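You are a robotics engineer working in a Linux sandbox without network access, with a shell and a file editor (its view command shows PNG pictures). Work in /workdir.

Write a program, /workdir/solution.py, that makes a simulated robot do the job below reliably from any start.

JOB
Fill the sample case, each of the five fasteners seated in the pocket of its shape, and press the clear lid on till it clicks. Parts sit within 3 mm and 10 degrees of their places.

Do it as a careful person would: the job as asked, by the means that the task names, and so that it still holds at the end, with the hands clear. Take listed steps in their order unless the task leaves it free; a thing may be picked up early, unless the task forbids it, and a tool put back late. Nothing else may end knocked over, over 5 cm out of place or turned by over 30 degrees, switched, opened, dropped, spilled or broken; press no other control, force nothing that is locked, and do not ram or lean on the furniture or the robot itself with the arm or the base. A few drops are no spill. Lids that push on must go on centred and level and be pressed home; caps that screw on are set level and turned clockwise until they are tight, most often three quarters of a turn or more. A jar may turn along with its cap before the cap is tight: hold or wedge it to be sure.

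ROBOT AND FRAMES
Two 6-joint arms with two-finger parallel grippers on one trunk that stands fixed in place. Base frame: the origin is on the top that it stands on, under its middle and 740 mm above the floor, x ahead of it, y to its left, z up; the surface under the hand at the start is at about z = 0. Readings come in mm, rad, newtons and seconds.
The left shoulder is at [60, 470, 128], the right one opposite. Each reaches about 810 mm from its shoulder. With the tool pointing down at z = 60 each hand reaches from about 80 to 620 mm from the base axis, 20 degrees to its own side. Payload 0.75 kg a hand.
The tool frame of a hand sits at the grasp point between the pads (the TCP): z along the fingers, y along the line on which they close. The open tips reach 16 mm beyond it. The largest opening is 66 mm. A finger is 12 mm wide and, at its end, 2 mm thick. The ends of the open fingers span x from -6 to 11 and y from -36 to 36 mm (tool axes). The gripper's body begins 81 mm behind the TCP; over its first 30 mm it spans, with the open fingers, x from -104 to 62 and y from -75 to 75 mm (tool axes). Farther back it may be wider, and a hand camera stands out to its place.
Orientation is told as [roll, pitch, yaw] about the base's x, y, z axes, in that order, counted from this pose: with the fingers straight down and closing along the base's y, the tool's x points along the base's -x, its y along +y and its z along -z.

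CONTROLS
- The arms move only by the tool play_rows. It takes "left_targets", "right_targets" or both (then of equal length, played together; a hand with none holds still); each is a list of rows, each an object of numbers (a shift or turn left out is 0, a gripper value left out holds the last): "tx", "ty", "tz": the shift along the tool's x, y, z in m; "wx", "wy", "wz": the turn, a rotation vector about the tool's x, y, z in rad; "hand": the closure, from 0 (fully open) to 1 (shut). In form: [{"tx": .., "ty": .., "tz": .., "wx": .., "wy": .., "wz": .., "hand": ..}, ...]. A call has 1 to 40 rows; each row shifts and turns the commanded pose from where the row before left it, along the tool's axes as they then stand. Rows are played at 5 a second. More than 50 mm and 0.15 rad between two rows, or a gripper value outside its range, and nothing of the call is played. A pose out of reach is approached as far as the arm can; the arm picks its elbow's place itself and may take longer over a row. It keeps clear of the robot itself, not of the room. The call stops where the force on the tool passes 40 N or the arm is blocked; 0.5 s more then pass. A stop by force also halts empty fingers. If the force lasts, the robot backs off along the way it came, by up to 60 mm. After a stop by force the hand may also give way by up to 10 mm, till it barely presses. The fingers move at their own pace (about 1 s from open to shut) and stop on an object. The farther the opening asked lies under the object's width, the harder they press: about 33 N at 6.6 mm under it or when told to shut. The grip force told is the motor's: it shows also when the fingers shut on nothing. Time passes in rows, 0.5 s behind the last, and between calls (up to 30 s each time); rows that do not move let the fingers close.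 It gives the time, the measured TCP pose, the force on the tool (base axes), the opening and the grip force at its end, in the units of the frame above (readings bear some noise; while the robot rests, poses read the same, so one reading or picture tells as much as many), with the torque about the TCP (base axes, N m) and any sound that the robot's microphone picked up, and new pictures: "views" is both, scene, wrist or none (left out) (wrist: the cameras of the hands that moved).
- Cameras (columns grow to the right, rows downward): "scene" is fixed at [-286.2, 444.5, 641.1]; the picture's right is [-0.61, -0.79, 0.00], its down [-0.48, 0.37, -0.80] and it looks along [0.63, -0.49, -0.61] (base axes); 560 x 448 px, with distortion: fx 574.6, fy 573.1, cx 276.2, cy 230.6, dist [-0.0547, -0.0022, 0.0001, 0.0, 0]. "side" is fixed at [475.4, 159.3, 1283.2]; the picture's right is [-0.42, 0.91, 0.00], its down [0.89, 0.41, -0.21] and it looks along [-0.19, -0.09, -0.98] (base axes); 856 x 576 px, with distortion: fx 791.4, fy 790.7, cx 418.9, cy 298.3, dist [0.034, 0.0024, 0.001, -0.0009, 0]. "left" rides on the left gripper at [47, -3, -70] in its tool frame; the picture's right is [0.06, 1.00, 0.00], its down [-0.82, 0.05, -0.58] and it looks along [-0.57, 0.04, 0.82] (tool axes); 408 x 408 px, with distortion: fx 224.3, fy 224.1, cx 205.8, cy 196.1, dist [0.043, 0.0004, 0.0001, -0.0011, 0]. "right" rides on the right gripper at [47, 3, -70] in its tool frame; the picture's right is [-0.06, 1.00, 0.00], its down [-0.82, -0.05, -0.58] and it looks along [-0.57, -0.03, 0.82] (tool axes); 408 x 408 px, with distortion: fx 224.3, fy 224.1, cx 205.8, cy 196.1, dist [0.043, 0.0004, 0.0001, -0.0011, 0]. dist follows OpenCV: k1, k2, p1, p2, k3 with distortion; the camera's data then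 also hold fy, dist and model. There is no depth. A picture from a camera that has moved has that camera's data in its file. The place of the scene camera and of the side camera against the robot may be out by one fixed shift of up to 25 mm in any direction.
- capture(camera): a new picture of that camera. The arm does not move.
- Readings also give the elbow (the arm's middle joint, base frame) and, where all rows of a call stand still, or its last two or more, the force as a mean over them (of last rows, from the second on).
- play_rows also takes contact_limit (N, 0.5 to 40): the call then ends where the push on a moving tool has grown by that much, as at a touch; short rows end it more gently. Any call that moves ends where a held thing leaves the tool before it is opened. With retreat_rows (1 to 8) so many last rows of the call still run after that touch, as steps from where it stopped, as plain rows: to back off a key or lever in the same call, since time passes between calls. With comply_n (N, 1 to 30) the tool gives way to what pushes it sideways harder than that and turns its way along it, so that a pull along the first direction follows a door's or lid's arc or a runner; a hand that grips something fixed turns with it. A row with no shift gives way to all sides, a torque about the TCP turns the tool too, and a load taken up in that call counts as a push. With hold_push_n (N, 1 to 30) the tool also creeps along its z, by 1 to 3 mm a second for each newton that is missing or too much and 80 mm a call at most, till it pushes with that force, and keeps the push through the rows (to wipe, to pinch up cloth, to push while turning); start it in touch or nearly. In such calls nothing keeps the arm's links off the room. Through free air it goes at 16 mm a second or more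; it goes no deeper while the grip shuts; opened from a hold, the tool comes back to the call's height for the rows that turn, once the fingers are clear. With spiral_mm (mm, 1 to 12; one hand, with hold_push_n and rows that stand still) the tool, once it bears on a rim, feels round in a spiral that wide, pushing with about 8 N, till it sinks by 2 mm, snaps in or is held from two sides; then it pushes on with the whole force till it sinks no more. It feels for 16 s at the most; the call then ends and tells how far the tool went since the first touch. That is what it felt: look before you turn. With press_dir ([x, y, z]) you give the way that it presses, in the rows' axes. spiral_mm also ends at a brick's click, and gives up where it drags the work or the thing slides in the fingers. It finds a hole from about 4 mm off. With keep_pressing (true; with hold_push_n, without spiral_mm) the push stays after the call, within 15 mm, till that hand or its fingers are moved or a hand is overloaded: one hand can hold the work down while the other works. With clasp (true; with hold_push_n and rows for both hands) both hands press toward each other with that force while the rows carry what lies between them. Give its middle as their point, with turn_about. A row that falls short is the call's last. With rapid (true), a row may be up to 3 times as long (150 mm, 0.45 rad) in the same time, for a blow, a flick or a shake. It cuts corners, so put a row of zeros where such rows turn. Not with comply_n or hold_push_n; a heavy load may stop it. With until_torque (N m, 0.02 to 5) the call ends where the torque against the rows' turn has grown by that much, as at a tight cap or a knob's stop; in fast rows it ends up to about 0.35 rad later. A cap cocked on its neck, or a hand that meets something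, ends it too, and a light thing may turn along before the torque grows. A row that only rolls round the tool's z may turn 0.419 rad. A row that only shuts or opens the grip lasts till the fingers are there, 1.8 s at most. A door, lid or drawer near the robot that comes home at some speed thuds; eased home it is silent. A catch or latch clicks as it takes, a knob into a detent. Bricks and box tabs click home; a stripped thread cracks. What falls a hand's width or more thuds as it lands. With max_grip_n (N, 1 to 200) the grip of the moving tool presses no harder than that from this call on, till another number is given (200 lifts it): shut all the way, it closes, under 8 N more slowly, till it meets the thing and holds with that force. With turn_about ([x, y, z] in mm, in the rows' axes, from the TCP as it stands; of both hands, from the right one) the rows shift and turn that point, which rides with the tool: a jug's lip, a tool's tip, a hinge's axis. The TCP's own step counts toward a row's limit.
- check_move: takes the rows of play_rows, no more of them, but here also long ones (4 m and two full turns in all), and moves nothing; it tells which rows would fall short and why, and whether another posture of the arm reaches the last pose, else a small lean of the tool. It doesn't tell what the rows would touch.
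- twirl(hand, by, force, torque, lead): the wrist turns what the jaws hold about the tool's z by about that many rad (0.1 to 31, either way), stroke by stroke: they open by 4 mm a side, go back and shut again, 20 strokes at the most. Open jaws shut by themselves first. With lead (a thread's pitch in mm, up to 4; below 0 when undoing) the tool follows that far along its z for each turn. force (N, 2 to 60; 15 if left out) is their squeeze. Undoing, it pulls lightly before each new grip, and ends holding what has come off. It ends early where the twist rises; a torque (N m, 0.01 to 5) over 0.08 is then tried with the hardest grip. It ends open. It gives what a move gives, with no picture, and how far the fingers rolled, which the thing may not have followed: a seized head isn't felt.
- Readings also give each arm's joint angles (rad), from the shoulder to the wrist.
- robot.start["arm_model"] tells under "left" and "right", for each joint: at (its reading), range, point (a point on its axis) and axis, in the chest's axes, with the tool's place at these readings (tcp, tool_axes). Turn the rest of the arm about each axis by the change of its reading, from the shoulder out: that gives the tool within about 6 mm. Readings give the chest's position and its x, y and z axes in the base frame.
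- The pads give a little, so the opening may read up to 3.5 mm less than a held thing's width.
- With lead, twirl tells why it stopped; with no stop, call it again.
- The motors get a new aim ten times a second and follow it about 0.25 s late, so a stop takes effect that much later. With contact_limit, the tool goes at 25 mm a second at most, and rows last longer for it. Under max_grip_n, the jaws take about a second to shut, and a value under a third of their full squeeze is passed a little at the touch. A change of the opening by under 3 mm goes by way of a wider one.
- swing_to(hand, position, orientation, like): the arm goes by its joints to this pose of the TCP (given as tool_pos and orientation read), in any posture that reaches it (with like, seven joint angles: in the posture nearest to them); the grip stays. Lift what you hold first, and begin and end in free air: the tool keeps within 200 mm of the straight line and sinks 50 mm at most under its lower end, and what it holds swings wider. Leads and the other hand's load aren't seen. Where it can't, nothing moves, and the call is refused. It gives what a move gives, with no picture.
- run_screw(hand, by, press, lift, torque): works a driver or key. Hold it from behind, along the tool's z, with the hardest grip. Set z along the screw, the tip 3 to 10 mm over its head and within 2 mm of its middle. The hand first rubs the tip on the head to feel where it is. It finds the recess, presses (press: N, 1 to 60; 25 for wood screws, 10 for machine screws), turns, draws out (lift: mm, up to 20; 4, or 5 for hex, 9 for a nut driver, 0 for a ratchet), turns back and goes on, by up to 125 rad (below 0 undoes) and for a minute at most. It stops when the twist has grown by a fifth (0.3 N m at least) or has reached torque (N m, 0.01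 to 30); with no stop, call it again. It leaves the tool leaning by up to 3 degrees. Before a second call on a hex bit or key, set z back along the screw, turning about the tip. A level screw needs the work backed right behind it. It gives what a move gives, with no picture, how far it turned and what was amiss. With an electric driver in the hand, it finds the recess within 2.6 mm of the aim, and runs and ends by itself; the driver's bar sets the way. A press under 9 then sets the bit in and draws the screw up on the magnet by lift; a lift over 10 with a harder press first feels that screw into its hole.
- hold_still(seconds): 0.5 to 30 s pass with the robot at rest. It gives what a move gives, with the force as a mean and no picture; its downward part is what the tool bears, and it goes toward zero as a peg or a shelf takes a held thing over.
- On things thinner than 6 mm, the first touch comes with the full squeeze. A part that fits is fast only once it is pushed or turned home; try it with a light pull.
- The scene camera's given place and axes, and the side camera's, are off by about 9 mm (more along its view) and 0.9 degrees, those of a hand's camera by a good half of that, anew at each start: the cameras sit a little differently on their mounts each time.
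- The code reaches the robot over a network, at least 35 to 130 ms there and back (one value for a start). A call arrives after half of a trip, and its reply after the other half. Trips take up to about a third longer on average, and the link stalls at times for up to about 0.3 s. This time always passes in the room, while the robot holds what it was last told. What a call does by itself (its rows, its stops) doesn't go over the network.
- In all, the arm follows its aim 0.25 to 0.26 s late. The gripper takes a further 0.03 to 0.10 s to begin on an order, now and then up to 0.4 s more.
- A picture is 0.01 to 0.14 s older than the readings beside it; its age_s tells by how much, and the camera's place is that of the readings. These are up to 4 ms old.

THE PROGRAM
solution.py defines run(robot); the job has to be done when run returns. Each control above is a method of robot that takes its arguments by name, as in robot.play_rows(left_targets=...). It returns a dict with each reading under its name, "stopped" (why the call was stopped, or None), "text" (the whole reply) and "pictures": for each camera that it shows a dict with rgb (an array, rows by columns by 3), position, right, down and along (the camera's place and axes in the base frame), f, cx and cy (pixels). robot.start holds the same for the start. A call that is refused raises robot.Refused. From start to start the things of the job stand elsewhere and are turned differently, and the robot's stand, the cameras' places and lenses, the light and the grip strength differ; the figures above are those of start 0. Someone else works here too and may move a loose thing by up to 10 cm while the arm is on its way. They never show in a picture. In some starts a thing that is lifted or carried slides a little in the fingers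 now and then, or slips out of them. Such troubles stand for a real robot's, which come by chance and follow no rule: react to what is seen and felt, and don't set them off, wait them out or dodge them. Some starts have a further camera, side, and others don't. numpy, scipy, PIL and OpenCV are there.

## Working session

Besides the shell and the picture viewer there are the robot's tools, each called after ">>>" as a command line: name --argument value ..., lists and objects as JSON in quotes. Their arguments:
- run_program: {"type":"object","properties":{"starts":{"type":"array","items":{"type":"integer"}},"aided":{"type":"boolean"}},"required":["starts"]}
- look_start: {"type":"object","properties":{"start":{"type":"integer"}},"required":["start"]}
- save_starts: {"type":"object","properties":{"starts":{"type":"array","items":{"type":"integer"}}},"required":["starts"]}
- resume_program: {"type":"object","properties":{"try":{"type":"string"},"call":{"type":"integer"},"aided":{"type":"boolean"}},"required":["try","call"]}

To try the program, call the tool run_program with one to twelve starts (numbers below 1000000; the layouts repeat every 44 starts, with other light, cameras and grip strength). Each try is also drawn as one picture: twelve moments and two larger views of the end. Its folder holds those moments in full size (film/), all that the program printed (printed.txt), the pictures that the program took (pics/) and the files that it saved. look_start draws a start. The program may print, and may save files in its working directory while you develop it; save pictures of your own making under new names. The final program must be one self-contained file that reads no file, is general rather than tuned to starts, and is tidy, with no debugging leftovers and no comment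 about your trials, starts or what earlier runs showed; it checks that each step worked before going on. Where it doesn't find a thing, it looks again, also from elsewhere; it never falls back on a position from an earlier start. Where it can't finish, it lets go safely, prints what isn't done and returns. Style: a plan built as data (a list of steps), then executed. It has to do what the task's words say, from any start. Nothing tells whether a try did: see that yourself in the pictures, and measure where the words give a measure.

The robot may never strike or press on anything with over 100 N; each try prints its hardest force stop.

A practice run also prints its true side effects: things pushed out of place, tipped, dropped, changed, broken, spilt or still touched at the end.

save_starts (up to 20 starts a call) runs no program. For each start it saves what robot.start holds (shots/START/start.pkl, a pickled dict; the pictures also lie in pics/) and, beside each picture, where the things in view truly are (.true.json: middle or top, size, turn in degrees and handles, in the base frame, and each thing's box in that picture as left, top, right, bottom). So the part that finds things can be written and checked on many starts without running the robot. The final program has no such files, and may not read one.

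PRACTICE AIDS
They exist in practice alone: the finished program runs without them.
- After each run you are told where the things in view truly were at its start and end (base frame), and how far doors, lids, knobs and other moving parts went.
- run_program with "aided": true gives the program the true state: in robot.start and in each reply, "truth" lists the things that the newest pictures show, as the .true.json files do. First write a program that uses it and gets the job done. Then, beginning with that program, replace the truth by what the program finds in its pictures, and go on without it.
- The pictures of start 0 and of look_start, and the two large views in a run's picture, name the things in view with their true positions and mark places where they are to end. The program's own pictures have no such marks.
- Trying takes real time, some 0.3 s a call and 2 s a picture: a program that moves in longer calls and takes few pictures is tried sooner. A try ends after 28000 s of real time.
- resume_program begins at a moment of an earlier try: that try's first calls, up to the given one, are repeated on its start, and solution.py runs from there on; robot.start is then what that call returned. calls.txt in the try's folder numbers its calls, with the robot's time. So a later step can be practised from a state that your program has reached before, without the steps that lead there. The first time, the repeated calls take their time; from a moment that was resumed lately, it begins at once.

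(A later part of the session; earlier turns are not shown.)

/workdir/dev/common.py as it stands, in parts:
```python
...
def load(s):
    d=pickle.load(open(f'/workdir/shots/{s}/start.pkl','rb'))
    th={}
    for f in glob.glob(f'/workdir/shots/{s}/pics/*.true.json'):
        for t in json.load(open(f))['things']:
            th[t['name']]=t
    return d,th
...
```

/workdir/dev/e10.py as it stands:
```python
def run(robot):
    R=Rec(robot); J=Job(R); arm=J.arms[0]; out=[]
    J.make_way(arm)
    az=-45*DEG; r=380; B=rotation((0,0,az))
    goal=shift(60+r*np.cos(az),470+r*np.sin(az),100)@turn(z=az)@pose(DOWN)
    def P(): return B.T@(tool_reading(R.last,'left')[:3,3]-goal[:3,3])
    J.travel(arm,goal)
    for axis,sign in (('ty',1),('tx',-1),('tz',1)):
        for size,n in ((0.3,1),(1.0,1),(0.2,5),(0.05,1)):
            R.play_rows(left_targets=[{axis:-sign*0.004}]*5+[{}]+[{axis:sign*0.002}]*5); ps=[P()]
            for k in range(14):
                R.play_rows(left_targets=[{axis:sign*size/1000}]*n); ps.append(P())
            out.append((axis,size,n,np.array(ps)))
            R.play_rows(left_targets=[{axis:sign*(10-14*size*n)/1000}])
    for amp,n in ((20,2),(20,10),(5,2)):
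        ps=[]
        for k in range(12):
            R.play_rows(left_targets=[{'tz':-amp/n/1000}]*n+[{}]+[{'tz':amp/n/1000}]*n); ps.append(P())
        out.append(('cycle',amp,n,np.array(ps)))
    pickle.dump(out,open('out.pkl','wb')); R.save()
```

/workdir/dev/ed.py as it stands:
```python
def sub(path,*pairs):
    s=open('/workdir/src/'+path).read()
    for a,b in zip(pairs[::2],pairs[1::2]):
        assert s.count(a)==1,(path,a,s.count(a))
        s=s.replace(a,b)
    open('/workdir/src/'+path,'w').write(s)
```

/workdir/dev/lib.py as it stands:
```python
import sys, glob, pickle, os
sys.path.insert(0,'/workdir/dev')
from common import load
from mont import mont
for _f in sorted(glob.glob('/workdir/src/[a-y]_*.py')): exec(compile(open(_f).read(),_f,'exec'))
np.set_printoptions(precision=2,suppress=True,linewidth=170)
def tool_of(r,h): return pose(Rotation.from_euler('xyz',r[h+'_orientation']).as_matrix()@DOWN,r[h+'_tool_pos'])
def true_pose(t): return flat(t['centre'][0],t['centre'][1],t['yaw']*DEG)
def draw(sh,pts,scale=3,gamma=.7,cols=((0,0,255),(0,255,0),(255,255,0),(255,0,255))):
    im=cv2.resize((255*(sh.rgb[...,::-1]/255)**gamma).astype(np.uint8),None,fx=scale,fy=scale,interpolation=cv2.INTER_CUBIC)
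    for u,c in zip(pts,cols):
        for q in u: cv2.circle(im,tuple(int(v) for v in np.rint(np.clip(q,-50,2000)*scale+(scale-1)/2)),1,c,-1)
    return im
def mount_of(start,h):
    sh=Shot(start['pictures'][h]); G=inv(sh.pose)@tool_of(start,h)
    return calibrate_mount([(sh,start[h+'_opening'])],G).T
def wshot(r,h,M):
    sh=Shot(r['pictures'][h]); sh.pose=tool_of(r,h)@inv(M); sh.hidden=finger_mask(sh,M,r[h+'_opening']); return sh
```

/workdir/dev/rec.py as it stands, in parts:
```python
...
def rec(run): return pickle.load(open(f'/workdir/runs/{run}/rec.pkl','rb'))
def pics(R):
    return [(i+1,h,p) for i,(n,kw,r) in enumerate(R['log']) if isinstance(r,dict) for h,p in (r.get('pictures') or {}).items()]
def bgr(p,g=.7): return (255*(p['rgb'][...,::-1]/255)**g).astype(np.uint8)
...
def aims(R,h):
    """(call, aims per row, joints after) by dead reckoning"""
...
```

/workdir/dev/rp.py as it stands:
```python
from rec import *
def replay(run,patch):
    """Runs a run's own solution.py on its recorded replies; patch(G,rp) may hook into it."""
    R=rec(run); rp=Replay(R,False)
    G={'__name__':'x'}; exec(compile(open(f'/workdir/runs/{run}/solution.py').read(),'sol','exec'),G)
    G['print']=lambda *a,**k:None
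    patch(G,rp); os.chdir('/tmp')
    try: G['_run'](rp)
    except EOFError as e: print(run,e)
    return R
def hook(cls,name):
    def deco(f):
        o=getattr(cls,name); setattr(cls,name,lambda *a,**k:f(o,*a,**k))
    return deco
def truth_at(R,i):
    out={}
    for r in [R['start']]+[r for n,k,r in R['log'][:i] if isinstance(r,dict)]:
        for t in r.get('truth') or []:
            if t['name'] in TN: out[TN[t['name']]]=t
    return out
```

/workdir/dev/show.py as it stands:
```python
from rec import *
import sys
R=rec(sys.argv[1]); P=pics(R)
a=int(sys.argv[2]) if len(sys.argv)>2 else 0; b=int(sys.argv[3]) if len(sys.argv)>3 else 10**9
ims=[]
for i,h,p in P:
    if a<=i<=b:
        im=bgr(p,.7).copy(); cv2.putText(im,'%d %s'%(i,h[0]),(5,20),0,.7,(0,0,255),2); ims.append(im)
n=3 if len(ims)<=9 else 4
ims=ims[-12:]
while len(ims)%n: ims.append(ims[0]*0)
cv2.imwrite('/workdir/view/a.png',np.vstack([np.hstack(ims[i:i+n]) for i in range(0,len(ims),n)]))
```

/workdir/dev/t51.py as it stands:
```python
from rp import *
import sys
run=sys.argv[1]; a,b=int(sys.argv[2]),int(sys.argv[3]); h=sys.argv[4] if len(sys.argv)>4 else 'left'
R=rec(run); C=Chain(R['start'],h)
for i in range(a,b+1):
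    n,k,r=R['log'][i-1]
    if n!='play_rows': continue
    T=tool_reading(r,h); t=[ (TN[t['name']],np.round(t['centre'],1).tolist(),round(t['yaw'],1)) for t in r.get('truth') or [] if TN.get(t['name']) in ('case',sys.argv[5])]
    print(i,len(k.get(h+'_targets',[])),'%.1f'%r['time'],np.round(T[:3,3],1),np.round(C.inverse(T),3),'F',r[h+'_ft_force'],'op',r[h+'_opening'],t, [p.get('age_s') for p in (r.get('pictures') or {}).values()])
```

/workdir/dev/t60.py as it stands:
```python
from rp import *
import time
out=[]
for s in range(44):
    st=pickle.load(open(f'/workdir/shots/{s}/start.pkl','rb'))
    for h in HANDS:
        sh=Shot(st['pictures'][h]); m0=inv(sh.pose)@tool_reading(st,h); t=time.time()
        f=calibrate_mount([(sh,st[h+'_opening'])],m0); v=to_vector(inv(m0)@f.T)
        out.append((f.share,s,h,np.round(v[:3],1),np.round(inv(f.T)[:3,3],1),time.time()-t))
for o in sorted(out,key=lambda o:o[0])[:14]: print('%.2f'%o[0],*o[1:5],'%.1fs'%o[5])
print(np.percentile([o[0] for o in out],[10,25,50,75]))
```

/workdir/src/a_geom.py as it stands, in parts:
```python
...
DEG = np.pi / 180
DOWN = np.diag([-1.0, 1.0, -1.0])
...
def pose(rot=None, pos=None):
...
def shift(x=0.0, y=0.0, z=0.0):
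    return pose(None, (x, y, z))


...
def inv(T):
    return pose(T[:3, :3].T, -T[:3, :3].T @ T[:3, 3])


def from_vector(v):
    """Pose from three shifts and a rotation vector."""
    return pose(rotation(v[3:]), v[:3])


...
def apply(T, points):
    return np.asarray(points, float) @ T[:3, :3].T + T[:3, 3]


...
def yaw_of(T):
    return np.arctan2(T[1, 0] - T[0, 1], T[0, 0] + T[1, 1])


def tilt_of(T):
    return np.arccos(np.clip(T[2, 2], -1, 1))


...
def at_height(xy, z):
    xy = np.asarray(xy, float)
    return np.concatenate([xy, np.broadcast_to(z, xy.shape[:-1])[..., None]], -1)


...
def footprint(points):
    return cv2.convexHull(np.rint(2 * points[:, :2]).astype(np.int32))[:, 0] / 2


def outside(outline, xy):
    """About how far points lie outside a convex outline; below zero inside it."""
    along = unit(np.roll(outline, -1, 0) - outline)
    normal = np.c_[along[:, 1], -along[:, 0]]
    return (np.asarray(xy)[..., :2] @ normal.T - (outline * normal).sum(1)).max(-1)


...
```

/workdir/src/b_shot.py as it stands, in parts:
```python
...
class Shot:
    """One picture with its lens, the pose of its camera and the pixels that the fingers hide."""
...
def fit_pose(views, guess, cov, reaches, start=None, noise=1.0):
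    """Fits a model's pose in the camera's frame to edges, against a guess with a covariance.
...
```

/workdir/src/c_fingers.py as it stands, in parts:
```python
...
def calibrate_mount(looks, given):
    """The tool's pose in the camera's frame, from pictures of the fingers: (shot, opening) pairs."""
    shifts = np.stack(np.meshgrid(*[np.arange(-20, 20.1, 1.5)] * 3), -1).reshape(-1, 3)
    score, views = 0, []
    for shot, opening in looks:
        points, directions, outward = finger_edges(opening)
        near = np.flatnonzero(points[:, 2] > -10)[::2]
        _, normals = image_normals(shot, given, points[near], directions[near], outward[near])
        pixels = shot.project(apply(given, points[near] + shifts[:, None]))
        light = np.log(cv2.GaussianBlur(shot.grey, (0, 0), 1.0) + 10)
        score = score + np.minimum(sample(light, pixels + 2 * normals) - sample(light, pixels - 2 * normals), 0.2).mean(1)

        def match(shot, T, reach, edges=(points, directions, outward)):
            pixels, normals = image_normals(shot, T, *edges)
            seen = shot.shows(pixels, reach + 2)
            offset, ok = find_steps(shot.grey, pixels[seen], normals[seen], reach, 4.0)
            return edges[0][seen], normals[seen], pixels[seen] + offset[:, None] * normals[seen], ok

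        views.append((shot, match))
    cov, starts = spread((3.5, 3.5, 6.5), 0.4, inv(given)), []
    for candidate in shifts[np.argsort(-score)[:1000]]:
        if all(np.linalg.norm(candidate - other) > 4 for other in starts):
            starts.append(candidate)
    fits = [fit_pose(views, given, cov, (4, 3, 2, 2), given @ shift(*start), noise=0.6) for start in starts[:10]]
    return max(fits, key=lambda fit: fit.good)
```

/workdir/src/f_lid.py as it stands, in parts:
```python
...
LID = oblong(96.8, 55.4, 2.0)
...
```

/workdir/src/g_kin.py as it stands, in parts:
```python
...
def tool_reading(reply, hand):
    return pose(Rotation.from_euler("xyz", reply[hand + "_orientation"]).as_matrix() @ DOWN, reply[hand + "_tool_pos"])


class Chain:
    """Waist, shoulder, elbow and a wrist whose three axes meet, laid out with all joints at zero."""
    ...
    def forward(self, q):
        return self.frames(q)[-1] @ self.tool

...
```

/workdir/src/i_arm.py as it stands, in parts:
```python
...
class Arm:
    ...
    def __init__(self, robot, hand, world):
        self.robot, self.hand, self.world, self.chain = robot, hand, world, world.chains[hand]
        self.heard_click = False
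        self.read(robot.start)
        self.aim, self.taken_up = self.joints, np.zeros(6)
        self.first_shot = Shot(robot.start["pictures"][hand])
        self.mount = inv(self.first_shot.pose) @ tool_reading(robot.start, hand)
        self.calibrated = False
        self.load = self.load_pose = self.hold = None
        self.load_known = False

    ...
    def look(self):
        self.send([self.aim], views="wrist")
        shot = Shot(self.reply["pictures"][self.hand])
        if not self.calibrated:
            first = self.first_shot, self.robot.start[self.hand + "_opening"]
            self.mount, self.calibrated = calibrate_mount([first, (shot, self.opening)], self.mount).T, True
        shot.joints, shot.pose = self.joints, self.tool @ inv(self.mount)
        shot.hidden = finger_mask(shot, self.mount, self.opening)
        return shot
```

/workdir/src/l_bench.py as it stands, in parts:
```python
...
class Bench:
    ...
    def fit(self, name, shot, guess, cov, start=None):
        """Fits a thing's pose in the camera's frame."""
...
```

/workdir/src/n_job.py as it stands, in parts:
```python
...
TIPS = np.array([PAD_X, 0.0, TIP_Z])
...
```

View /workdir/view/a.png

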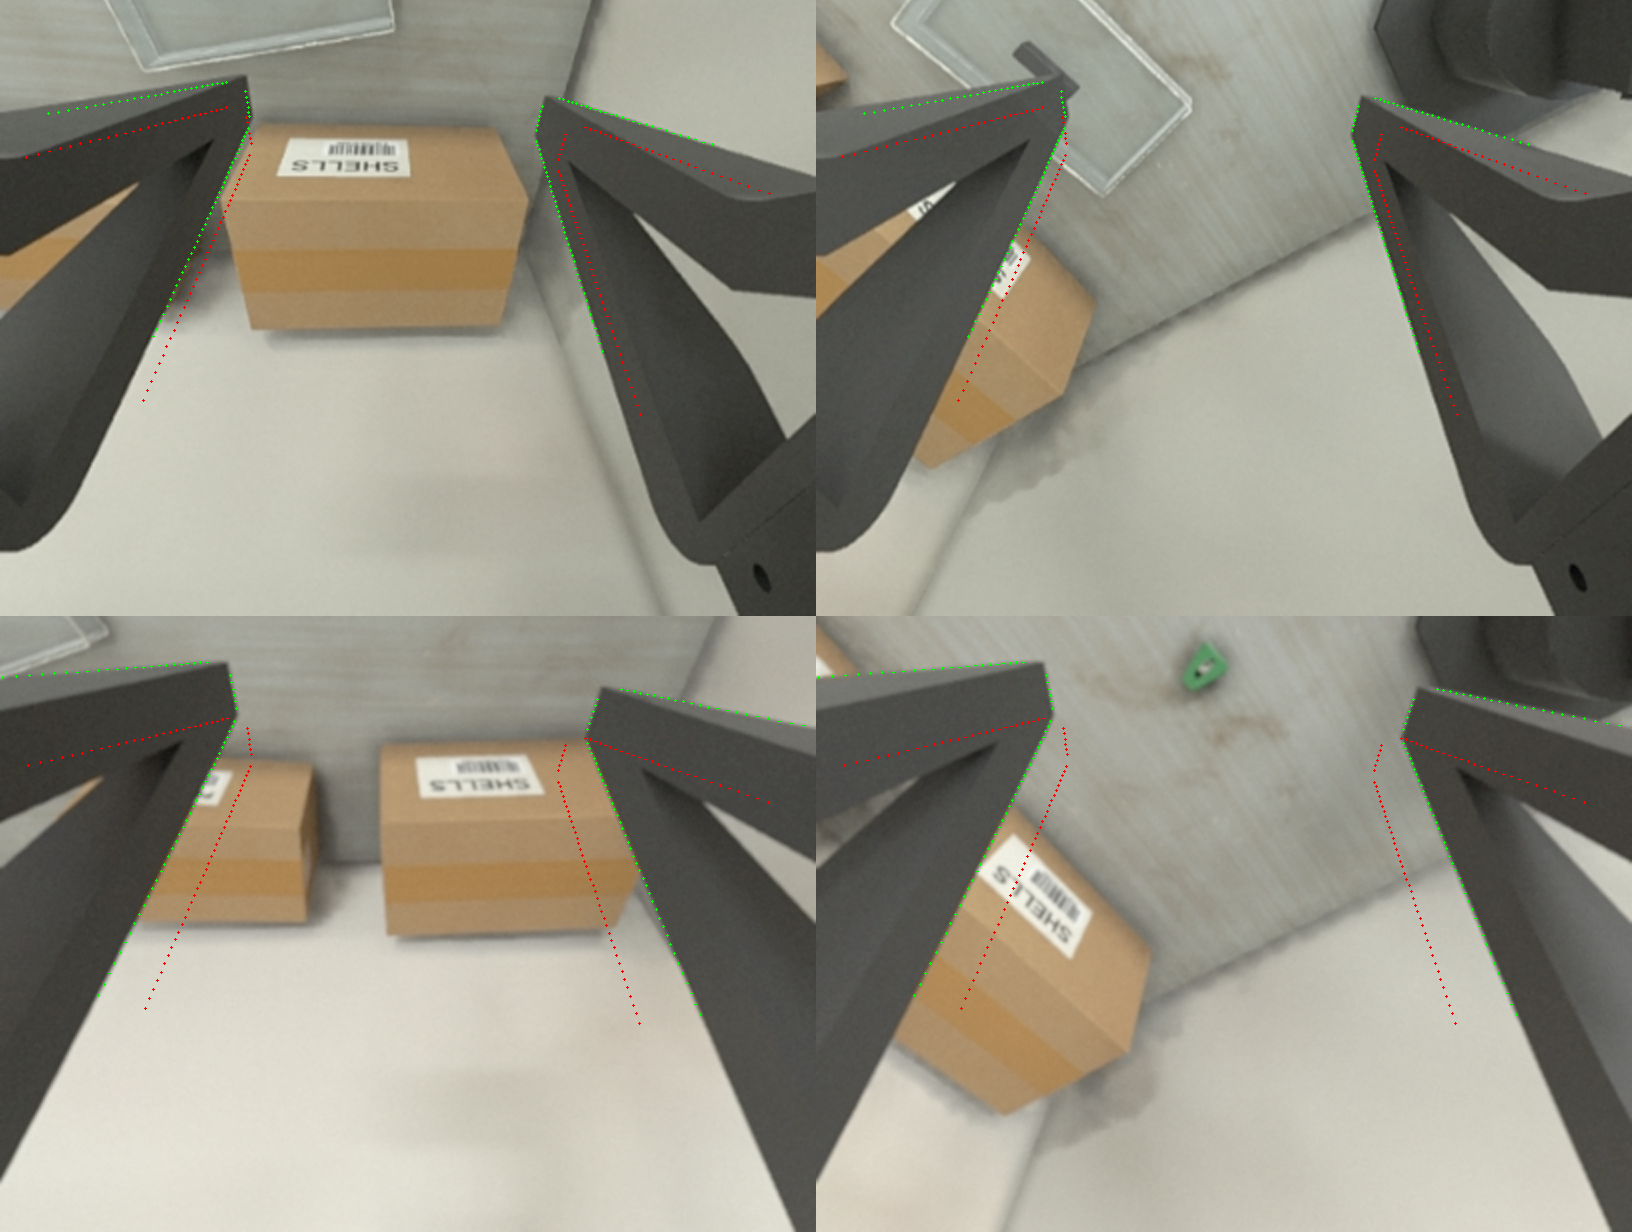

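```bash
cd /workdir/dev; python - <<'E'
from ed import sub
sub('c_fingers.py','''    fits = [fit_pose(views, given, cov, (4, 3, 2, 2), given @ shift(*start), noise=0.6) for start in starts[:10]]
    return max(fits, key=lambda fit: fit.good)
''','''
    def best_from(poses):
        return max((fit_pose(views, given, cov, (5, 4, 3, 2), T, noise=0.6) for T in poses), key=lambda fit: fit.good)

    rough = best_from(given @ shift(*start) for start in starts[:8]).T
    return best_from(rough @ shift(0.3 * along, 0.0, along) for along in np.arange(-7.5, 7.6, 1.5))
''')
E
cat > t61.py <<'E'
from rp import *
import sys
rng=np.random.default_rng(0); bad=0; n=0
for d in sum((sorted(glob.glob(f'/workdir/runs/{p}*')) for p in sys.argv[1:]),[]):
    R=rec(os.path.basename(d)); h='left'
    P=[(i,p) for i,hh,p in pics(R) if hh==h]
    s0=Shot(R['start']['pictures'][h]); m0=inv(s0.pose)@tool_reading(R['start'],h)
    L=[(s0,R['start'][h+'_opening']),(Shot(P[0][1]),R['log'][P[0][0]-1][2][h+'_opening'])]
    f=calibrate_mount(L,m0); o=[]
    for k in range(5):
        g=from_vector(np.r_[0,0,0,rng.normal(size=3)*.4*DEG])@f.T@shift(*(rng.normal(size=3)*(4,4,6)))
        f2=calibrate_mount(L,g); o.append('%.1f(%.2f)'%(np.linalg.norm(apply(f2.T,TIPS)-apply(f.T,TIPS)),f2.share))
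    print(os.path.basename(d),'%.2f'%f.share,np.round(inv(f.T)[:3,3],1),*o)
E
python t61.py 029 026 025; python t60.py | head -5
```

```text
029_start10 0.92 [ 44.4   3.9 -69.7] 0.0(0.92) 0.0(0.92) 0.0(0.92) 0.0(0.92) 0.0(0.92)
029_start11 0.88 [ 47.1  -6.8 -63.9] 0.0(0.88) 0.0(0.88) 0.0(0.88) 0.0(0.88) 0.0(0.88)
029_start13 1.00 [ 47.2  -6.9 -61.4] 0.0(1.00) 0.0(1.00) 0.0(1.00) 0.0(1.00) 0.0(1.00)
029_start14 0.90 [ 48.   -5.7 -71.1] 0.0(0.90) 0.0(0.90) 0.0(0.90) 0.0(0.90) 0.0(0.90)
029_start18 0.93 [ 42.9  -6.2 -68.7] 0.0(0.93) 0.0(0.93) 6.2(0.62) 0.0(0.93) 0.0(0.93)
029_start24 0.92 [ 42.6  -5.2 -63.8] 0.0(0.92) 0.0(0.91) 0.0(0.92) 0.0(0.91) 0.0(0.91)
029_start30 0.89 [ 45.8  -4.1 -68.1] 0.0(0.89) 0.0(0.89) 0.0(0.89) 0.0(0.89) 0.0(0.89)
029_start9 0.89 [ 35.1  -3.3 -62.8] 0.0(0.90) 0.0(0.90) 0.0(0.90) 0.0(0.90) 0.0(0.90)
026_start0 0.93 [ 40.6  -3.1 -63.4] 0.0(0.93) 0.0(0.93) 0.0(0.93) 0.0(0.93) 0.0(0.93)
026_start1 1.00 [ 51.6   2.2 -74.3] 0.0(1.00) 0.0(1.00) 0.0(1.00) 0.0(1.00) 0.0(1.00)
026_start10 0.92 [ 44.4   3.9 -69.7] 0.0(0.92) 0.0(0.92) 0.0(0.92) 0.0(0.92) 0.0(0.92)
026_start11 0.88 [ 47.1  -6.8 -63.9] 0.0(0.88) 0.0(0.88) 0.0(0.88) 0.0(0.88) 0.0(0.88)
026_start4 0.92 [ 43.9  -0.9 -63.8] 0.0(0.92) 0.0(0.92) 0.0(0.92) 0.0(0.92) 0.0(0.92)
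026_start6 0.91 [ 53.   -4.9 -72.3] 0.0(0.91) 0.0(0.91) 0.0(0.91) 0.0(0.91) 0.0(0.91)
026_start8 0.87 [ 46.7   0.1 -79.3] 0.0(0.87) 0.0(0.87) 0.0(0.87) 0.0(0.87) 0.0(0.87)
026_start9 0.89 [ 35.1  -3.3 -62.8] 0.0(0.89) 0.0(0.89) 0.0(0.90) 0.0(0.90) 0.0(0.90)
025_start0 0.93 [ 40.6  -3.1 -63.4] 0.0(0.93) 0.0(0.93) 0.0(0.93) 0.0(0.93) 0.0(0.93)
025_start1 1.00 [ 51.6   2.2 -74.3] 0.0(1.00) 0.0(1.00) 0.0(1.00) 0.0(1.00) 0.0(1.00)
025_start3 0.91 [ 49.9  -0.8 -75.3] 0.0(0.91) 0.0(0.91) 0.0(0.91) 0.0(0.91) 0.0(0.91)
025_start5 0.89 [ 49.8  -3.5 -73.6] 0.0(0.89) 0.0(0.89) 0.0(0.89) 0.0(0.89) 0.0(0.89)
0.82 20 right [ 0.2 -1.7 -3.1] [ 46.7   3.2 -67.2] 0.4s
0.83 37 right [-4.  -5.7 -6.7] [ 51.    8.1 -63.8] 0.7s
0.85 35 left [ 2.3  1.5 -2.5] [ 45.4  -4.2 -67.3] 0.4s
0.86 8 right [-8.1 -6.3 10. ] [ 55.8   9.2 -79.3] 0.4s
0.88 32 right [ 3.5  3.8 -2.1] [ 44.6  -0.9 -68. ] 0.5s
```

```bash
cd /workdir/dev; python - <<'E'
from ed import sub
sub('i_arm.py','''        self.calibrated = False
''','''        self.mount_share = 0.0
''','''        if not self.calibrated:
            first = self.first_shot, self.robot.start[self.hand + "_opening"]
            self.mount, self.calibrated = calibrate_mount([first, (shot, self.opening)], self.mount).T, True
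''','''        if self.mount_share < 0.8 and self.load is None:
            first = self.first_shot, self.robot.start[self.hand + "_opening"]
            fit = calibrate_mount([first, (shot, self.opening)], self.mount)
            if fit.share > self.mount_share:
                self.mount, self.mount_share = fit.T, fit.share
''')
E
awk '$1>=335 && $1<=425' ../runs/029_start11/exp.txt | cut -c1-190;  python show.py ../runs/029_start11 345 397; python t51.py ../runs/029_start11 355 366 left lid | cut -c1-200;  python t51.py ../runs/029_start11 390 397 left lid | cut -c1-200
```

```text
337     seat buckle True 1.00/18 [-0.22 -0.47  0.00]
337     seat wheel True 1.00/47 [ 0.12 -0.03 -0.28]
337     seat two-hole True 1.00/48 [-0.49  0.05 -0.32]
337     seat cube True 1.00/25 [ 0.44  0.47  0.40]
337     seat ball True 1.00/40 [-0.03  0.22 -0.02]
340     seat buckle True 1.00/39 [ 0.34  0.58  0.84]
340     seat wheel True 1.00/37 [-0.02 -0.37  0.10]
340     seat two-hole True 1.00/43 [-0.20 -0.35  0.91]
340     seat cube True 1.00/20 [-0.74  0.12  1.43]
340     seat ball True 1.00/26 [-0.11 -0.36 -0.03]
343   find lid (363,130,-0,87°) (363,129,-0,87°) calls 3 lid 0.88/236 lid 0.88/230
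344   pick lid left (363,129,-0,87°) lean 20 r 456 t=414
356     opening 13.3 [-0.15  0.15  0.03  0.21  0.19  0.32] lid 0.74/281 lid 0.74/281 lid 0.87/263 lid 0.91/194
359     sight  slid [-0.09 -1.61 -4.79 -1.95 -0.26  0.32] F3 lid 0.38/82 lid 0.63/134 case 0.69/72
361     sight [ 3.51 -3.24 32.04 -0.08 -0.69  1.94] [ 0.74 -1.32 30.46  0.47 -0.22  2.16] F3 lid 0.06/14 lid 0.08/20
361 >> press the lid on: the lid has shifted in the hand
377   set down lid (277,226,0,60°)
380   find lid (277,226,0,60°) (283,235,-0,61°) calls 3 lid 0.08/18 lid 0.13/21 lid 0.06/15 lid 0.07/18 lid 0.86/243
381   pick lid left (283,235,-0,61°) lean 20 r 324 t=463
393     opening 13.3 [-0.60  0.17  0.85  0.18  0.40 -0.19] lid 0.79/300 lid 0.78/296 lid 0.79/299 lid 0.92/274 lid 0.87/187
395   ! ['stopped in row 8 (left hand): the held thing left the tool; the commanded pose is now the measured one'] [229.54 242.06 121.56] [-3.40  4.30  0.50]
395 >> press the lid on: stopped in row 8 (left hand): the held thing left the tool; the commanded pose is now the measured one
400   find lid (225,238,0,32°) (286,234,-0,60°) calls 3 lid 0.89/230 lid 0.89/230 lid 0.89/230
403     seat buckle True 1.00/16 [ 0.05 -0.19  0.06]
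403     seat wheel True 1.00/30 [-0.08 -0.05  0.61]
403     seat two-hole True 1.00/44 [-0.09  0.22  0.57]
403     seat cube True 1.00/25 [ 0.65 -0.12 -0.83]
403     seat ball True 1.00/41 [-0.03  0.04 -0.08]
406     seat buckle True 1.00/39 [-0.05  0.35 -0.52]
406     seat wheel True 1.00/37 [-0.03 -0.12 -0.53]
406     seat two-hole True 1.00/42 [ 0.10 -0.39 -0.38]
406     seat cube True 0.95/18 [-0.72  0.33  0.98]
406     seat ball True 1.00/26 [-0.06 -0.35  0.02]
409   find lid (286,234,-0,60°) (286,234,-0,60°) calls 3 lid 0.93/246 lid 0.92/245 lid 0.93/247
410   pick lid left (286,234,-0,60°) lean 20 r 326 t=500
421     opening 13.3 [-0.29  0.28 -0.06  0.36  0.13  0.00] lid 0.68/258 lid 0.68/259 lid 0.68/257 lid 0.90/268 lid 0.88/187
423   ! ['stopped in row 9 (left hand): the held thing left the tool; the commanded pose is now the measured one'] [210.63 240.82 123.86] [-2.30  2.50  0.30]
423 >> press the lid on: stopped in row 9 (left hand): the held thing left the tool; the commanded pose is now the measured one
355 1 426.5 [368.7 129.6  52.4] [0.72 0.33 1.78 0.36 0.83 2.01] F [-0.8, 1.1, 4.1] op 13.3 [('case', [117.0, 288.0, 11.0], -32.0), ('lid', [370.0, 127.0, 25.0], -94.0)] []
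356 1 427.4 [368.7 129.6  52.4] [0.72 0.33 1.78 0.36 0.83 2.01] F [-1.2, 1.2, 4.1] op 13.3 [('case', [117.0, 288.0, 11.0], -32.0), ('lid', [370.0, 127.0, 25.0], -94.0)] [0.04]
358 18 431.9 [130.9 267.7 127.7] [ 1.09 -0.27  2.23  0.15  1.41  0.53] F [10.3, -17.9, 2.4] op 13.6 [('case', [117.0, 288.0, 11.0], -32.0), ('lid', [128.0, 276.0, 97.0], 150.0)] []
359 1 432.7 [130.7 268.1 127.9] [ 1.09 -0.28  2.23  0.15  1.41  0.52] F [9.4, -17.6, 3.3] op 13.6 [('case', [117.0, 288.0, 11.0], -32.0), ('lid', [127.0, 277.0, 97.0], 150.0)] [0.05]
360 3 434.2 [121.5 273.1  96.5] [ 1.13 -0.21  2.29  0.14  1.33  0.55] F [4.8, -14.7, 3.2] op 17.7 [('case', [117.0, 288.0, 11.0], -32.0), ('lid', [122.0, 282.0, 68.0], 163.0)] []
361 1 435.1 [120.3 275.5  94.8] [ 1.13 -0.21  2.3   0.14  1.33  0.56] F [5.6, -12.3, 2.6] op 18.0 [('case', [117.0, 288.0, 11.0], -32.0), ('lid', [121.0, 284.0, 67.0], 165.0)] [0.02]
362 2 436.2 [120.2 275.6  94.7] [ 1.13 -0.21  2.3   0.14  1.34  0.56] F [4.9, -15.0, 2.6] op 18.0 [('case', [117.0, 288.0, 11.0], -32.0), ('lid', [121.0, 284.0, 66.0], 165.0)] []
363 1 437.0 [120.2 275.7  94.6] [ 1.13 -0.21  2.3   0.14  1.34  0.56] F [6.0, -14.2, 2.7] op 18.0 [('case', [117.0, 288.0, 11.0], -32.0), ('lid', [121.0, 285.0, 66.0], 165.0)] []
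364 3 438.2 [118.7 274.6 126.1] [ 1.14 -0.26  2.23  0.14  1.46  0.56] F [4.6, -14.0, -2.4] op 15.2 [('case', [117.0, 288.0, 11.0], -32.0), ('lid', [126.0, 278.0, 102.0], 154.0)] []
366 13 448.0 [281.8 227.3 119.7] [ 0.64 -0.05  2.04  0.35  1.15  1.53] F [-5.4, 2.6, -2.1] op 13.3 [('case', [117.0, 288.0, 11.0], -32.0), ('lid', [285.0, 237.0, 94.0], -121.0)] []
390 1 475.0 [293.4 235.9  51. ] [0.59 0.07 2.16 0.42 0.92 1.39] F [1.0, 0.6, 3.0] op 31.0 [('case', [117.0, 288.0, 11.0], -32.0), ('lid', [288.0, 233.0, 25.0], -120.0)] []
391 2 476.5 [293.2 235.7  50.5] [0.59 0.07 2.17 0.42 0.91 1.39] F [1.2, 0.0, 5.8] op 13.6 [('case', [117.0, 288.0, 11.0], -32.0), ('lid', [290.0, 232.0, 25.0], -120.0)] []
392 1 477.3 [293.2 235.7  50.5] [0.59 0.07 2.17 0.42 0.91 1.39] F [0.9, 0.4, 6.6] op 13.3 [('case', [117.0, 288.0, 11.0], -32.0), ('lid', [290.0, 232.0, 25.0], -120.0)] []
393 1 478.1 [293.2 235.7  50.5] [0.59 0.07 2.17 0.42 0.91 1.39] F [0.4, 0.4, 6.1] op 13.3 [('case', [117.0, 288.0, 11.0], -32.0), ('lid', [290.0, 232.0, 25.0], -120.0)] [0.02]
395 14 480.5 [233.9 236.1 119.2] [ 0.75 -0.12  2.11  0.29  1.23  1.19] F [-3.4, 4.3, 0.5] op 0.0 [('case', [117.0, 288.0, 11.0], -32.0), ('lid', [291.0, 233.0, 25.0], -120.0)] []
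396 2 481.6 [234.3 235.4 119.5] [ 0.75 -0.12  2.1   0.29  1.23  1.19] F [-3.1, 3.6, -0.7] op 0.0 [('case', [117.0, 288.0, 11.0], -32.0), ('lid', [291.0, 233.0, 25.0], -120.0)] []
397 1 482.4 [234.4 235.2 119.5] [ 0.75 -0.12  2.1   0.29  1.23  1.19] F [-3.1, 3.4, -0.6] op 0.0 [('case', [117.0, 288.0, 11.0], -32.0), ('lid', [291.0, 233.0, 25.0], -120.0)] []
```

View /workdir/view/a.png

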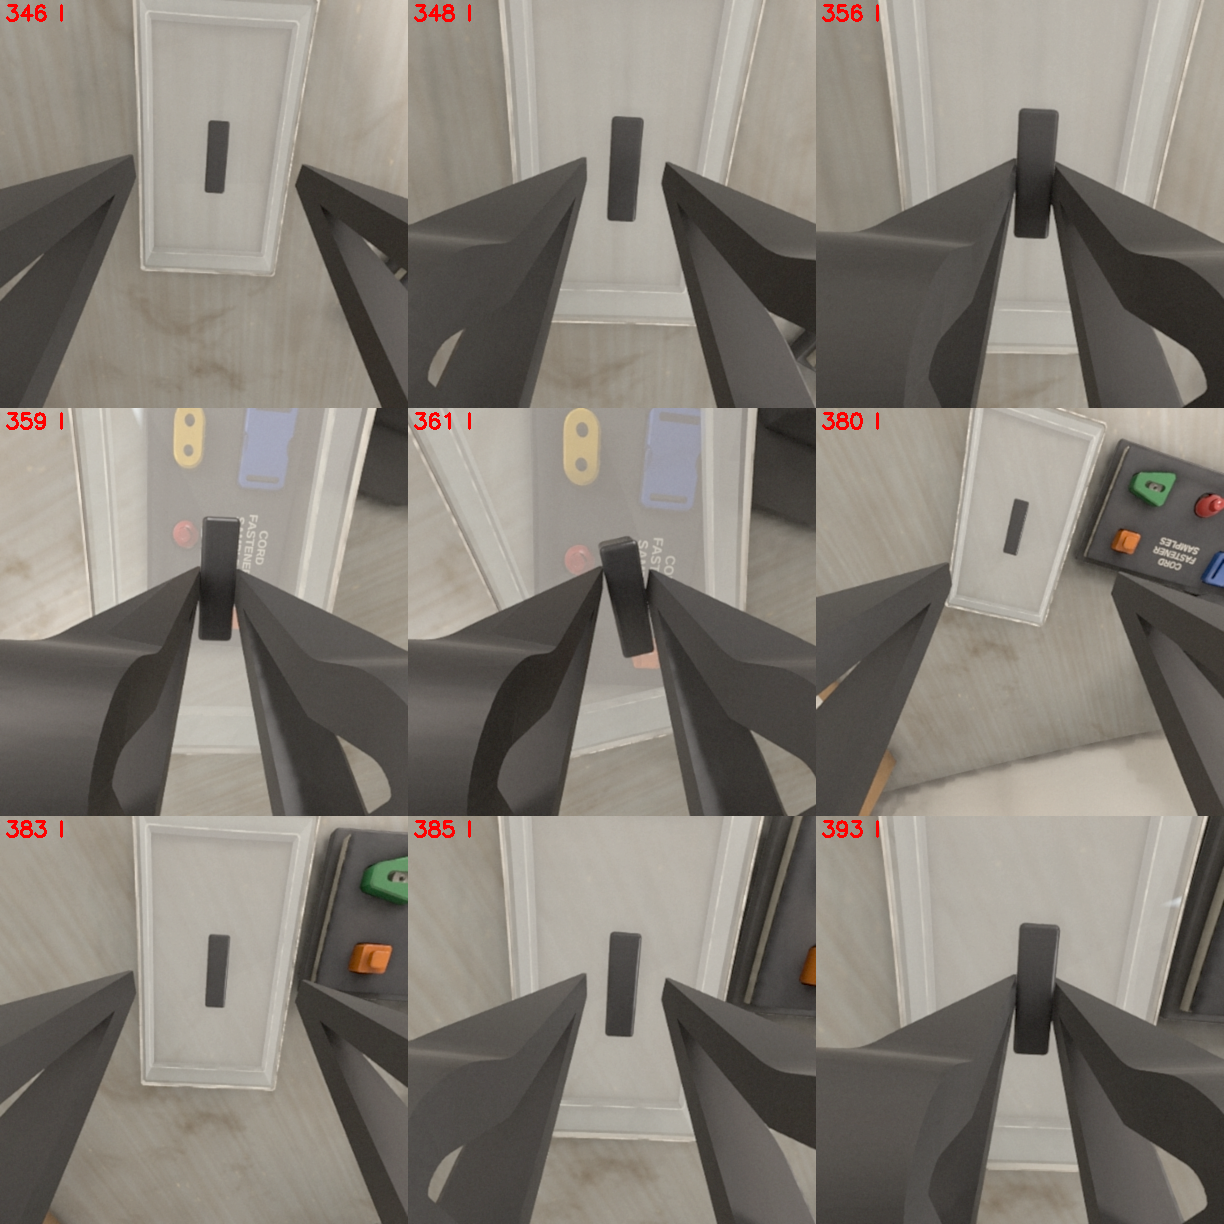

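```bash
cd /workdir/dev; python - <<'E'
from rec import *
R=rec('029_start11'); C,A=aims(R,'left')
for i,qs,q,r in A:
    if i in (358,395,423):
        print(i,r['text'][:300].replace('\n',' | '))
        for a in qs[:12]: T=C.forward(a); print('   ',np.round(T[:3,3],0),'yaw %.0f tilt %.0f'%(yaw_of(T)/DEG,tilt_of(T@pose(DOWN))/DEG),np.round(a,2))
print(R['log'][394][1]['left_targets'][:3])
E
ls ../runs/029_start11/film; python - <<'E'
import cv2,numpy as np,glob
f=sorted(glob.glob('/workdir/runs/029_start11/film/*.png'))
a=cv2.imread('/workdir/shots/11/pics/000_scene.png'); a=cv2.resize(a,None,fx=1.6,fy=1.6,interpolation=cv2.INTER_CUBIC)
b=np.vstack([cv2.imread(f[7]),cv2.imread(f[9])])
H=max(a.shape[0],b.shape[0]); pad=lambda x:np.pad(x,((0,H-x.shape[0]),(0,0),(0,0)))
cv2.imwrite('/workdir/view/a.png',(255*(np.hstack([pad(a),pad(b)])/255)**.6).astype(np.uint8))
E
```

```text
358 time: 431.9 | left_tool_pos: [130.9, 267.7, 127.7] | left_orientation: [-0.012, 0.264, -0.527] | left_ft_force: [10.3, -17.9, 2.4] | left_wrist_torque: [-0.48, -0.13, 0.25] | left_opening: 13.6 | left_finger_force: 22.8 | left_joint angles: [1.093, -0.272, 0.0, 2.227, 0.154, 1.407, 0.524] | left_elbow: [48.9, 491.0
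    [369. 129.  90.] yaw 95 tilt 20 [0.72 0.27 1.73 0.33 0.93 2.05]
    [366. 129. 124.] yaw 95 tilt 20 [0.73 0.22 1.67 0.31 1.03 2.08]
    [347. 133. 125.] yaw 92 tilt 19 [0.75 0.19 1.71 0.3  1.05 1.98]
    [329. 137. 126.] yaw 89 tilt 18 [0.77 0.16 1.74 0.29 1.08 1.88]
    [311. 143. 127.] yaw 85 tilt 16 [0.8  0.13 1.78 0.28 1.1  1.79]
    [293. 149. 127.] yaw 79 tilt 15 [0.82 0.1  1.81 0.27 1.13 1.69]
    [275. 156. 128.] yaw 72 tilt 14 [0.84 0.07 1.85 0.26 1.16 1.59]
    [258. 164. 128.] yaw 63 tilt 14 [0.87 0.04 1.89 0.25 1.18 1.49]
    [242. 173. 128.] yaw 53 tilt 13 [0.89 0.   1.92 0.24 1.21 1.4 ]
    [226. 182. 129.] yaw 42 tilt 13 [ 0.92 -0.03  1.96  0.23  1.23  1.3 ]
    [210. 192. 129.] yaw 30 tilt 12 [ 0.94 -0.06  2.    0.22  1.26  1.2 ]
    [196. 203. 129.] yaw 18 tilt 13 [ 0.97 -0.09  2.03  0.21  1.28  1.1 ]
395 time: 480.5 | left_tool_pos: [233.9, 236.1, 119.2] | left_orientation: [-0.016, 0.278, 0.548] | left_ft_force: [-3.4, 4.3, 0.5] | left_wrist_torque: [0.1, 0.1, -0.08] | left_opening: 0.0 | left_finger_force: 18.0 | left_joint angles: [0.747, -0.117, 0.0, 2.105, 0.29, 1.229, 1.187] | left_elbow: [78.0, 453.9, 433.1]
    [294. 235.  88.] yaw 68 tilt 19 [ 0.59 -0.01  2.11  0.38  1.03  1.45]
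    [290. 235. 121.] yaw 67 tilt 19 [ 0.6  -0.07  2.05  0.36  1.14  1.48]
    [273. 233. 121.] yaw 62 tilt 18 [ 0.64 -0.08  2.07  0.34  1.16  1.4 ]
    [256. 233. 121.] yaw 55 tilt 17 [ 0.69 -0.1   2.09  0.33  1.18  1.32]
    [240. 233. 121.] yaw 48 tilt 17 [ 0.73 -0.12  2.1   0.31  1.21  1.24]
    [224. 235. 122.] yaw 40 tilt 16 [ 0.77 -0.14  2.12  0.29  1.23  1.16]
    [209. 237. 122.] yaw 31 tilt 16 [ 0.81 -0.16  2.14  0.28  1.26  1.08]
    [195. 241. 122.] yaw 22 tilt 16 [ 0.85 -0.17  2.15  0.26  1.28  1.  ]
    [180. 245. 122.] yaw 12 tilt 15 [ 0.9  -0.19  2.17  0.24  1.31  0.92]
    [167. 250. 123.] yaw 3 tilt 16 [ 0.94 -0.21  2.19  0.23  1.33  0.84]
    [154. 256. 123.] yaw -7 tilt 16 [ 0.98 -0.23  2.2   0.21  1.36  0.76]
    [142. 263. 124.] yaw -16 tilt 16 [ 1.02 -0.25  2.22  0.19  1.38  0.68]
423 time: 516.8 | left_tool_pos: [214.8, 234.8, 121.4] | left_orientation: [-0.033, 0.279, 0.379] | left_ft_force: [-2.3, 2.5, 0.3] | left_wrist_torque: [0.19, 0.09, -0.08] | left_opening: 0.0 | left_finger_force: 17.8 | left_joint angles: [0.798, -0.141, 0.0, 2.124, 0.286, 1.25, 1.077] | left_elbow: [71.0, 457.9, 433.
    [294. 236.  88.] yaw 69 tilt 19 [ 0.59 -0.01  2.11  0.39  1.03  1.43]
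    [291. 236. 122.] yaw 69 tilt 19 [ 0.59 -0.07  2.05  0.37  1.14  1.46]
    [274. 234. 122.] yaw 63 tilt 18 [ 0.64 -0.08  2.07  0.35  1.16  1.39]
    [258. 233. 122.] yaw 56 tilt 18 [ 0.68 -0.1   2.08  0.33  1.19  1.31]
    [241. 234. 122.] yaw 49 tilt 17 [ 0.72 -0.12  2.1   0.32  1.21  1.23]
    [225. 235. 122.] yaw 41 tilt 16 [ 0.76 -0.14  2.12  0.3   1.24  1.15]
    [210. 238. 123.] yaw 32 tilt 16 [ 0.81 -0.15  2.13  0.28  1.26  1.07]
    [195. 241. 123.] yaw 23 tilt 16 [ 0.85 -0.17  2.15  0.26  1.29  0.99]
    [181. 245. 123.] yaw 13 tilt 16 [ 0.89 -0.19  2.17  0.25  1.31  0.91]
    [167. 251. 123.] yaw 4 tilt 16 [ 0.93 -0.21  2.18  0.23  1.34  0.83]
    [155. 256. 124.] yaw -6 tilt 16 [ 0.98 -0.23  2.2   0.21  1.36  0.75]
    [143. 263. 124.] yaw -15 tilt 16 [ 1.02 -0.24  2.22  0.2   1.39  0.67]
[{'tx': 0.012831009047474026, 'ty': -0.006158385940892487, 'tz': -0.03814342002665654, 'wx': 0.013586259764869936, 'wy': -0.006515151857752265, 'wz': -0.0014528678387085944}, {'tx': 0.012675618812715471, 'ty': 0.0021576688019376887, 'tz': -0.030185208555645573, 'wx': -0.007052764570254595, 'wy': -0.0020265565167734553, 'wz': 0.024705919773180884}, {'tx': 0.009627171883523886, 'ty': 0.013735659995051976, 'tz': 0.002785337141638934, 'wx': -0.037961271180758566, 'wy': -0.01064838308287371, 'wz': 0.12639905321007083}]
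00_0s.png
01_33s.png
02_60s.png
03_95s.png
04_139s.png
05_173s.png
06_247s.png
07_312s.png
08_432s.png
09_599s.png
10_665s.png
11_769s.png
```

View /workdir/view/a.png

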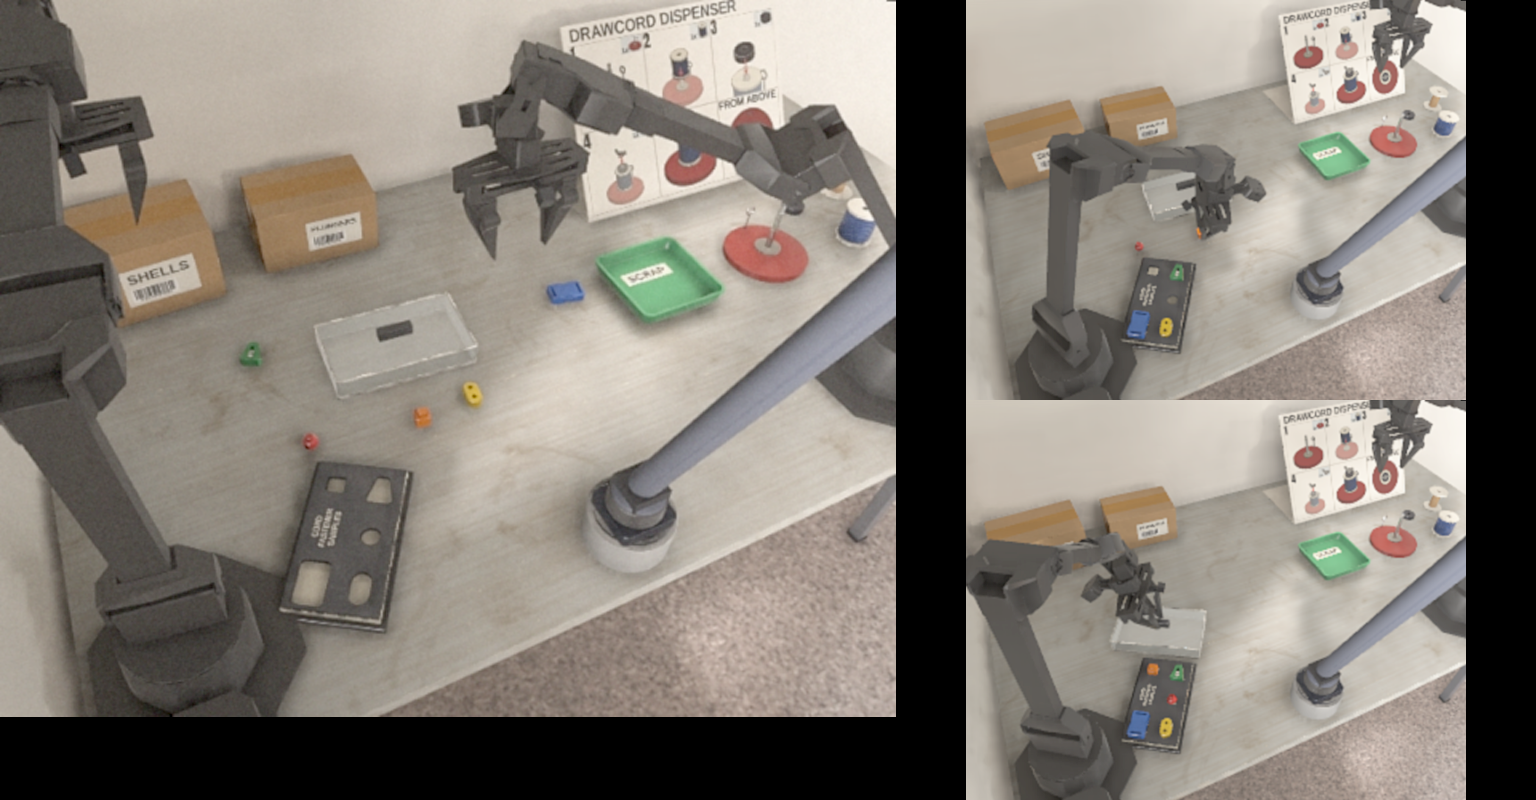

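```bash
cd /workdir/dev; python - <<'E'
from rec import *
for s in range(44):
    st=pickle.load(open(f'/workdir/shots/{s}/start.pkl','rb')); C=Chain(st,'left')
    import json
    tr={}
    for f in glob.glob(f'/workdir/shots/{s}/pics/*.true.json'):
        d=json.load(open(f)); L=d if isinstance(d,list) else d.get('things',d)
        for t in L: tr[t['name']]=t
    if 'sample case' not in tr: continue
    T=true_pose(tr['sample case']); o=footprint(apply(T,at_height(LID,0.)))
    d=outside(o,C.shoulder[None,:2])[0]
    print(s,np.round(C.shoulder),tr['sample case']['centre'],tr['sample case']['yaw'],'lid-to-axis %.0f'%d,'max y %.0f'%o[:,1].max(),'pole %.0f'%outside(o,np.zeros((1,2)))[0]) if d<170 or outside(o,np.zeros((1,2)))[0]<90 else None
E
python - <<'E'
import cv2,numpy as np
from rec import *
R=rec('029_start11')
L=[cv2.resize(bgr(p,.5),None,fx=2,fy=2,interpolation=cv2.INTER_CUBIC) for i,h,p in pics(R) if i in (337,340,359,361)]
cv2.imwrite('/workdir/view/a.png',np.vstack([np.hstack(L[:2])[:500],np.hstack(L[2:])[:500]]))
E
```

```text
9 [ 60. 470. 128.] [108.0, 277.0, 11.0] -97.0 lid-to-axis 89 max y 380 pole 191
11 [ 60. 470. 128.] [117.0, 287.0, 11.0] -32.0 lid-to-axis 86 max y 384 pole 250
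18 [ 60. 470. 128.] [139.0, 262.0, 11.0] -164.0 lid-to-axis 166 max y 342 pole 189
23 [ 60. 470. 128.] [194.0, 275.0, 11.0] 165.0 lid-to-axis 130 max y 353 pole 260
31 [ 60. 470. 128.] [267.0, 379.0, 11.0] 45.0 lid-to-axis 156 max y 485 pole 360
43 [ 60. 470. 128.] [131.0, -72.0, 11.0] 88.0 lid-to-axis 443 max y 26 pole 78
```

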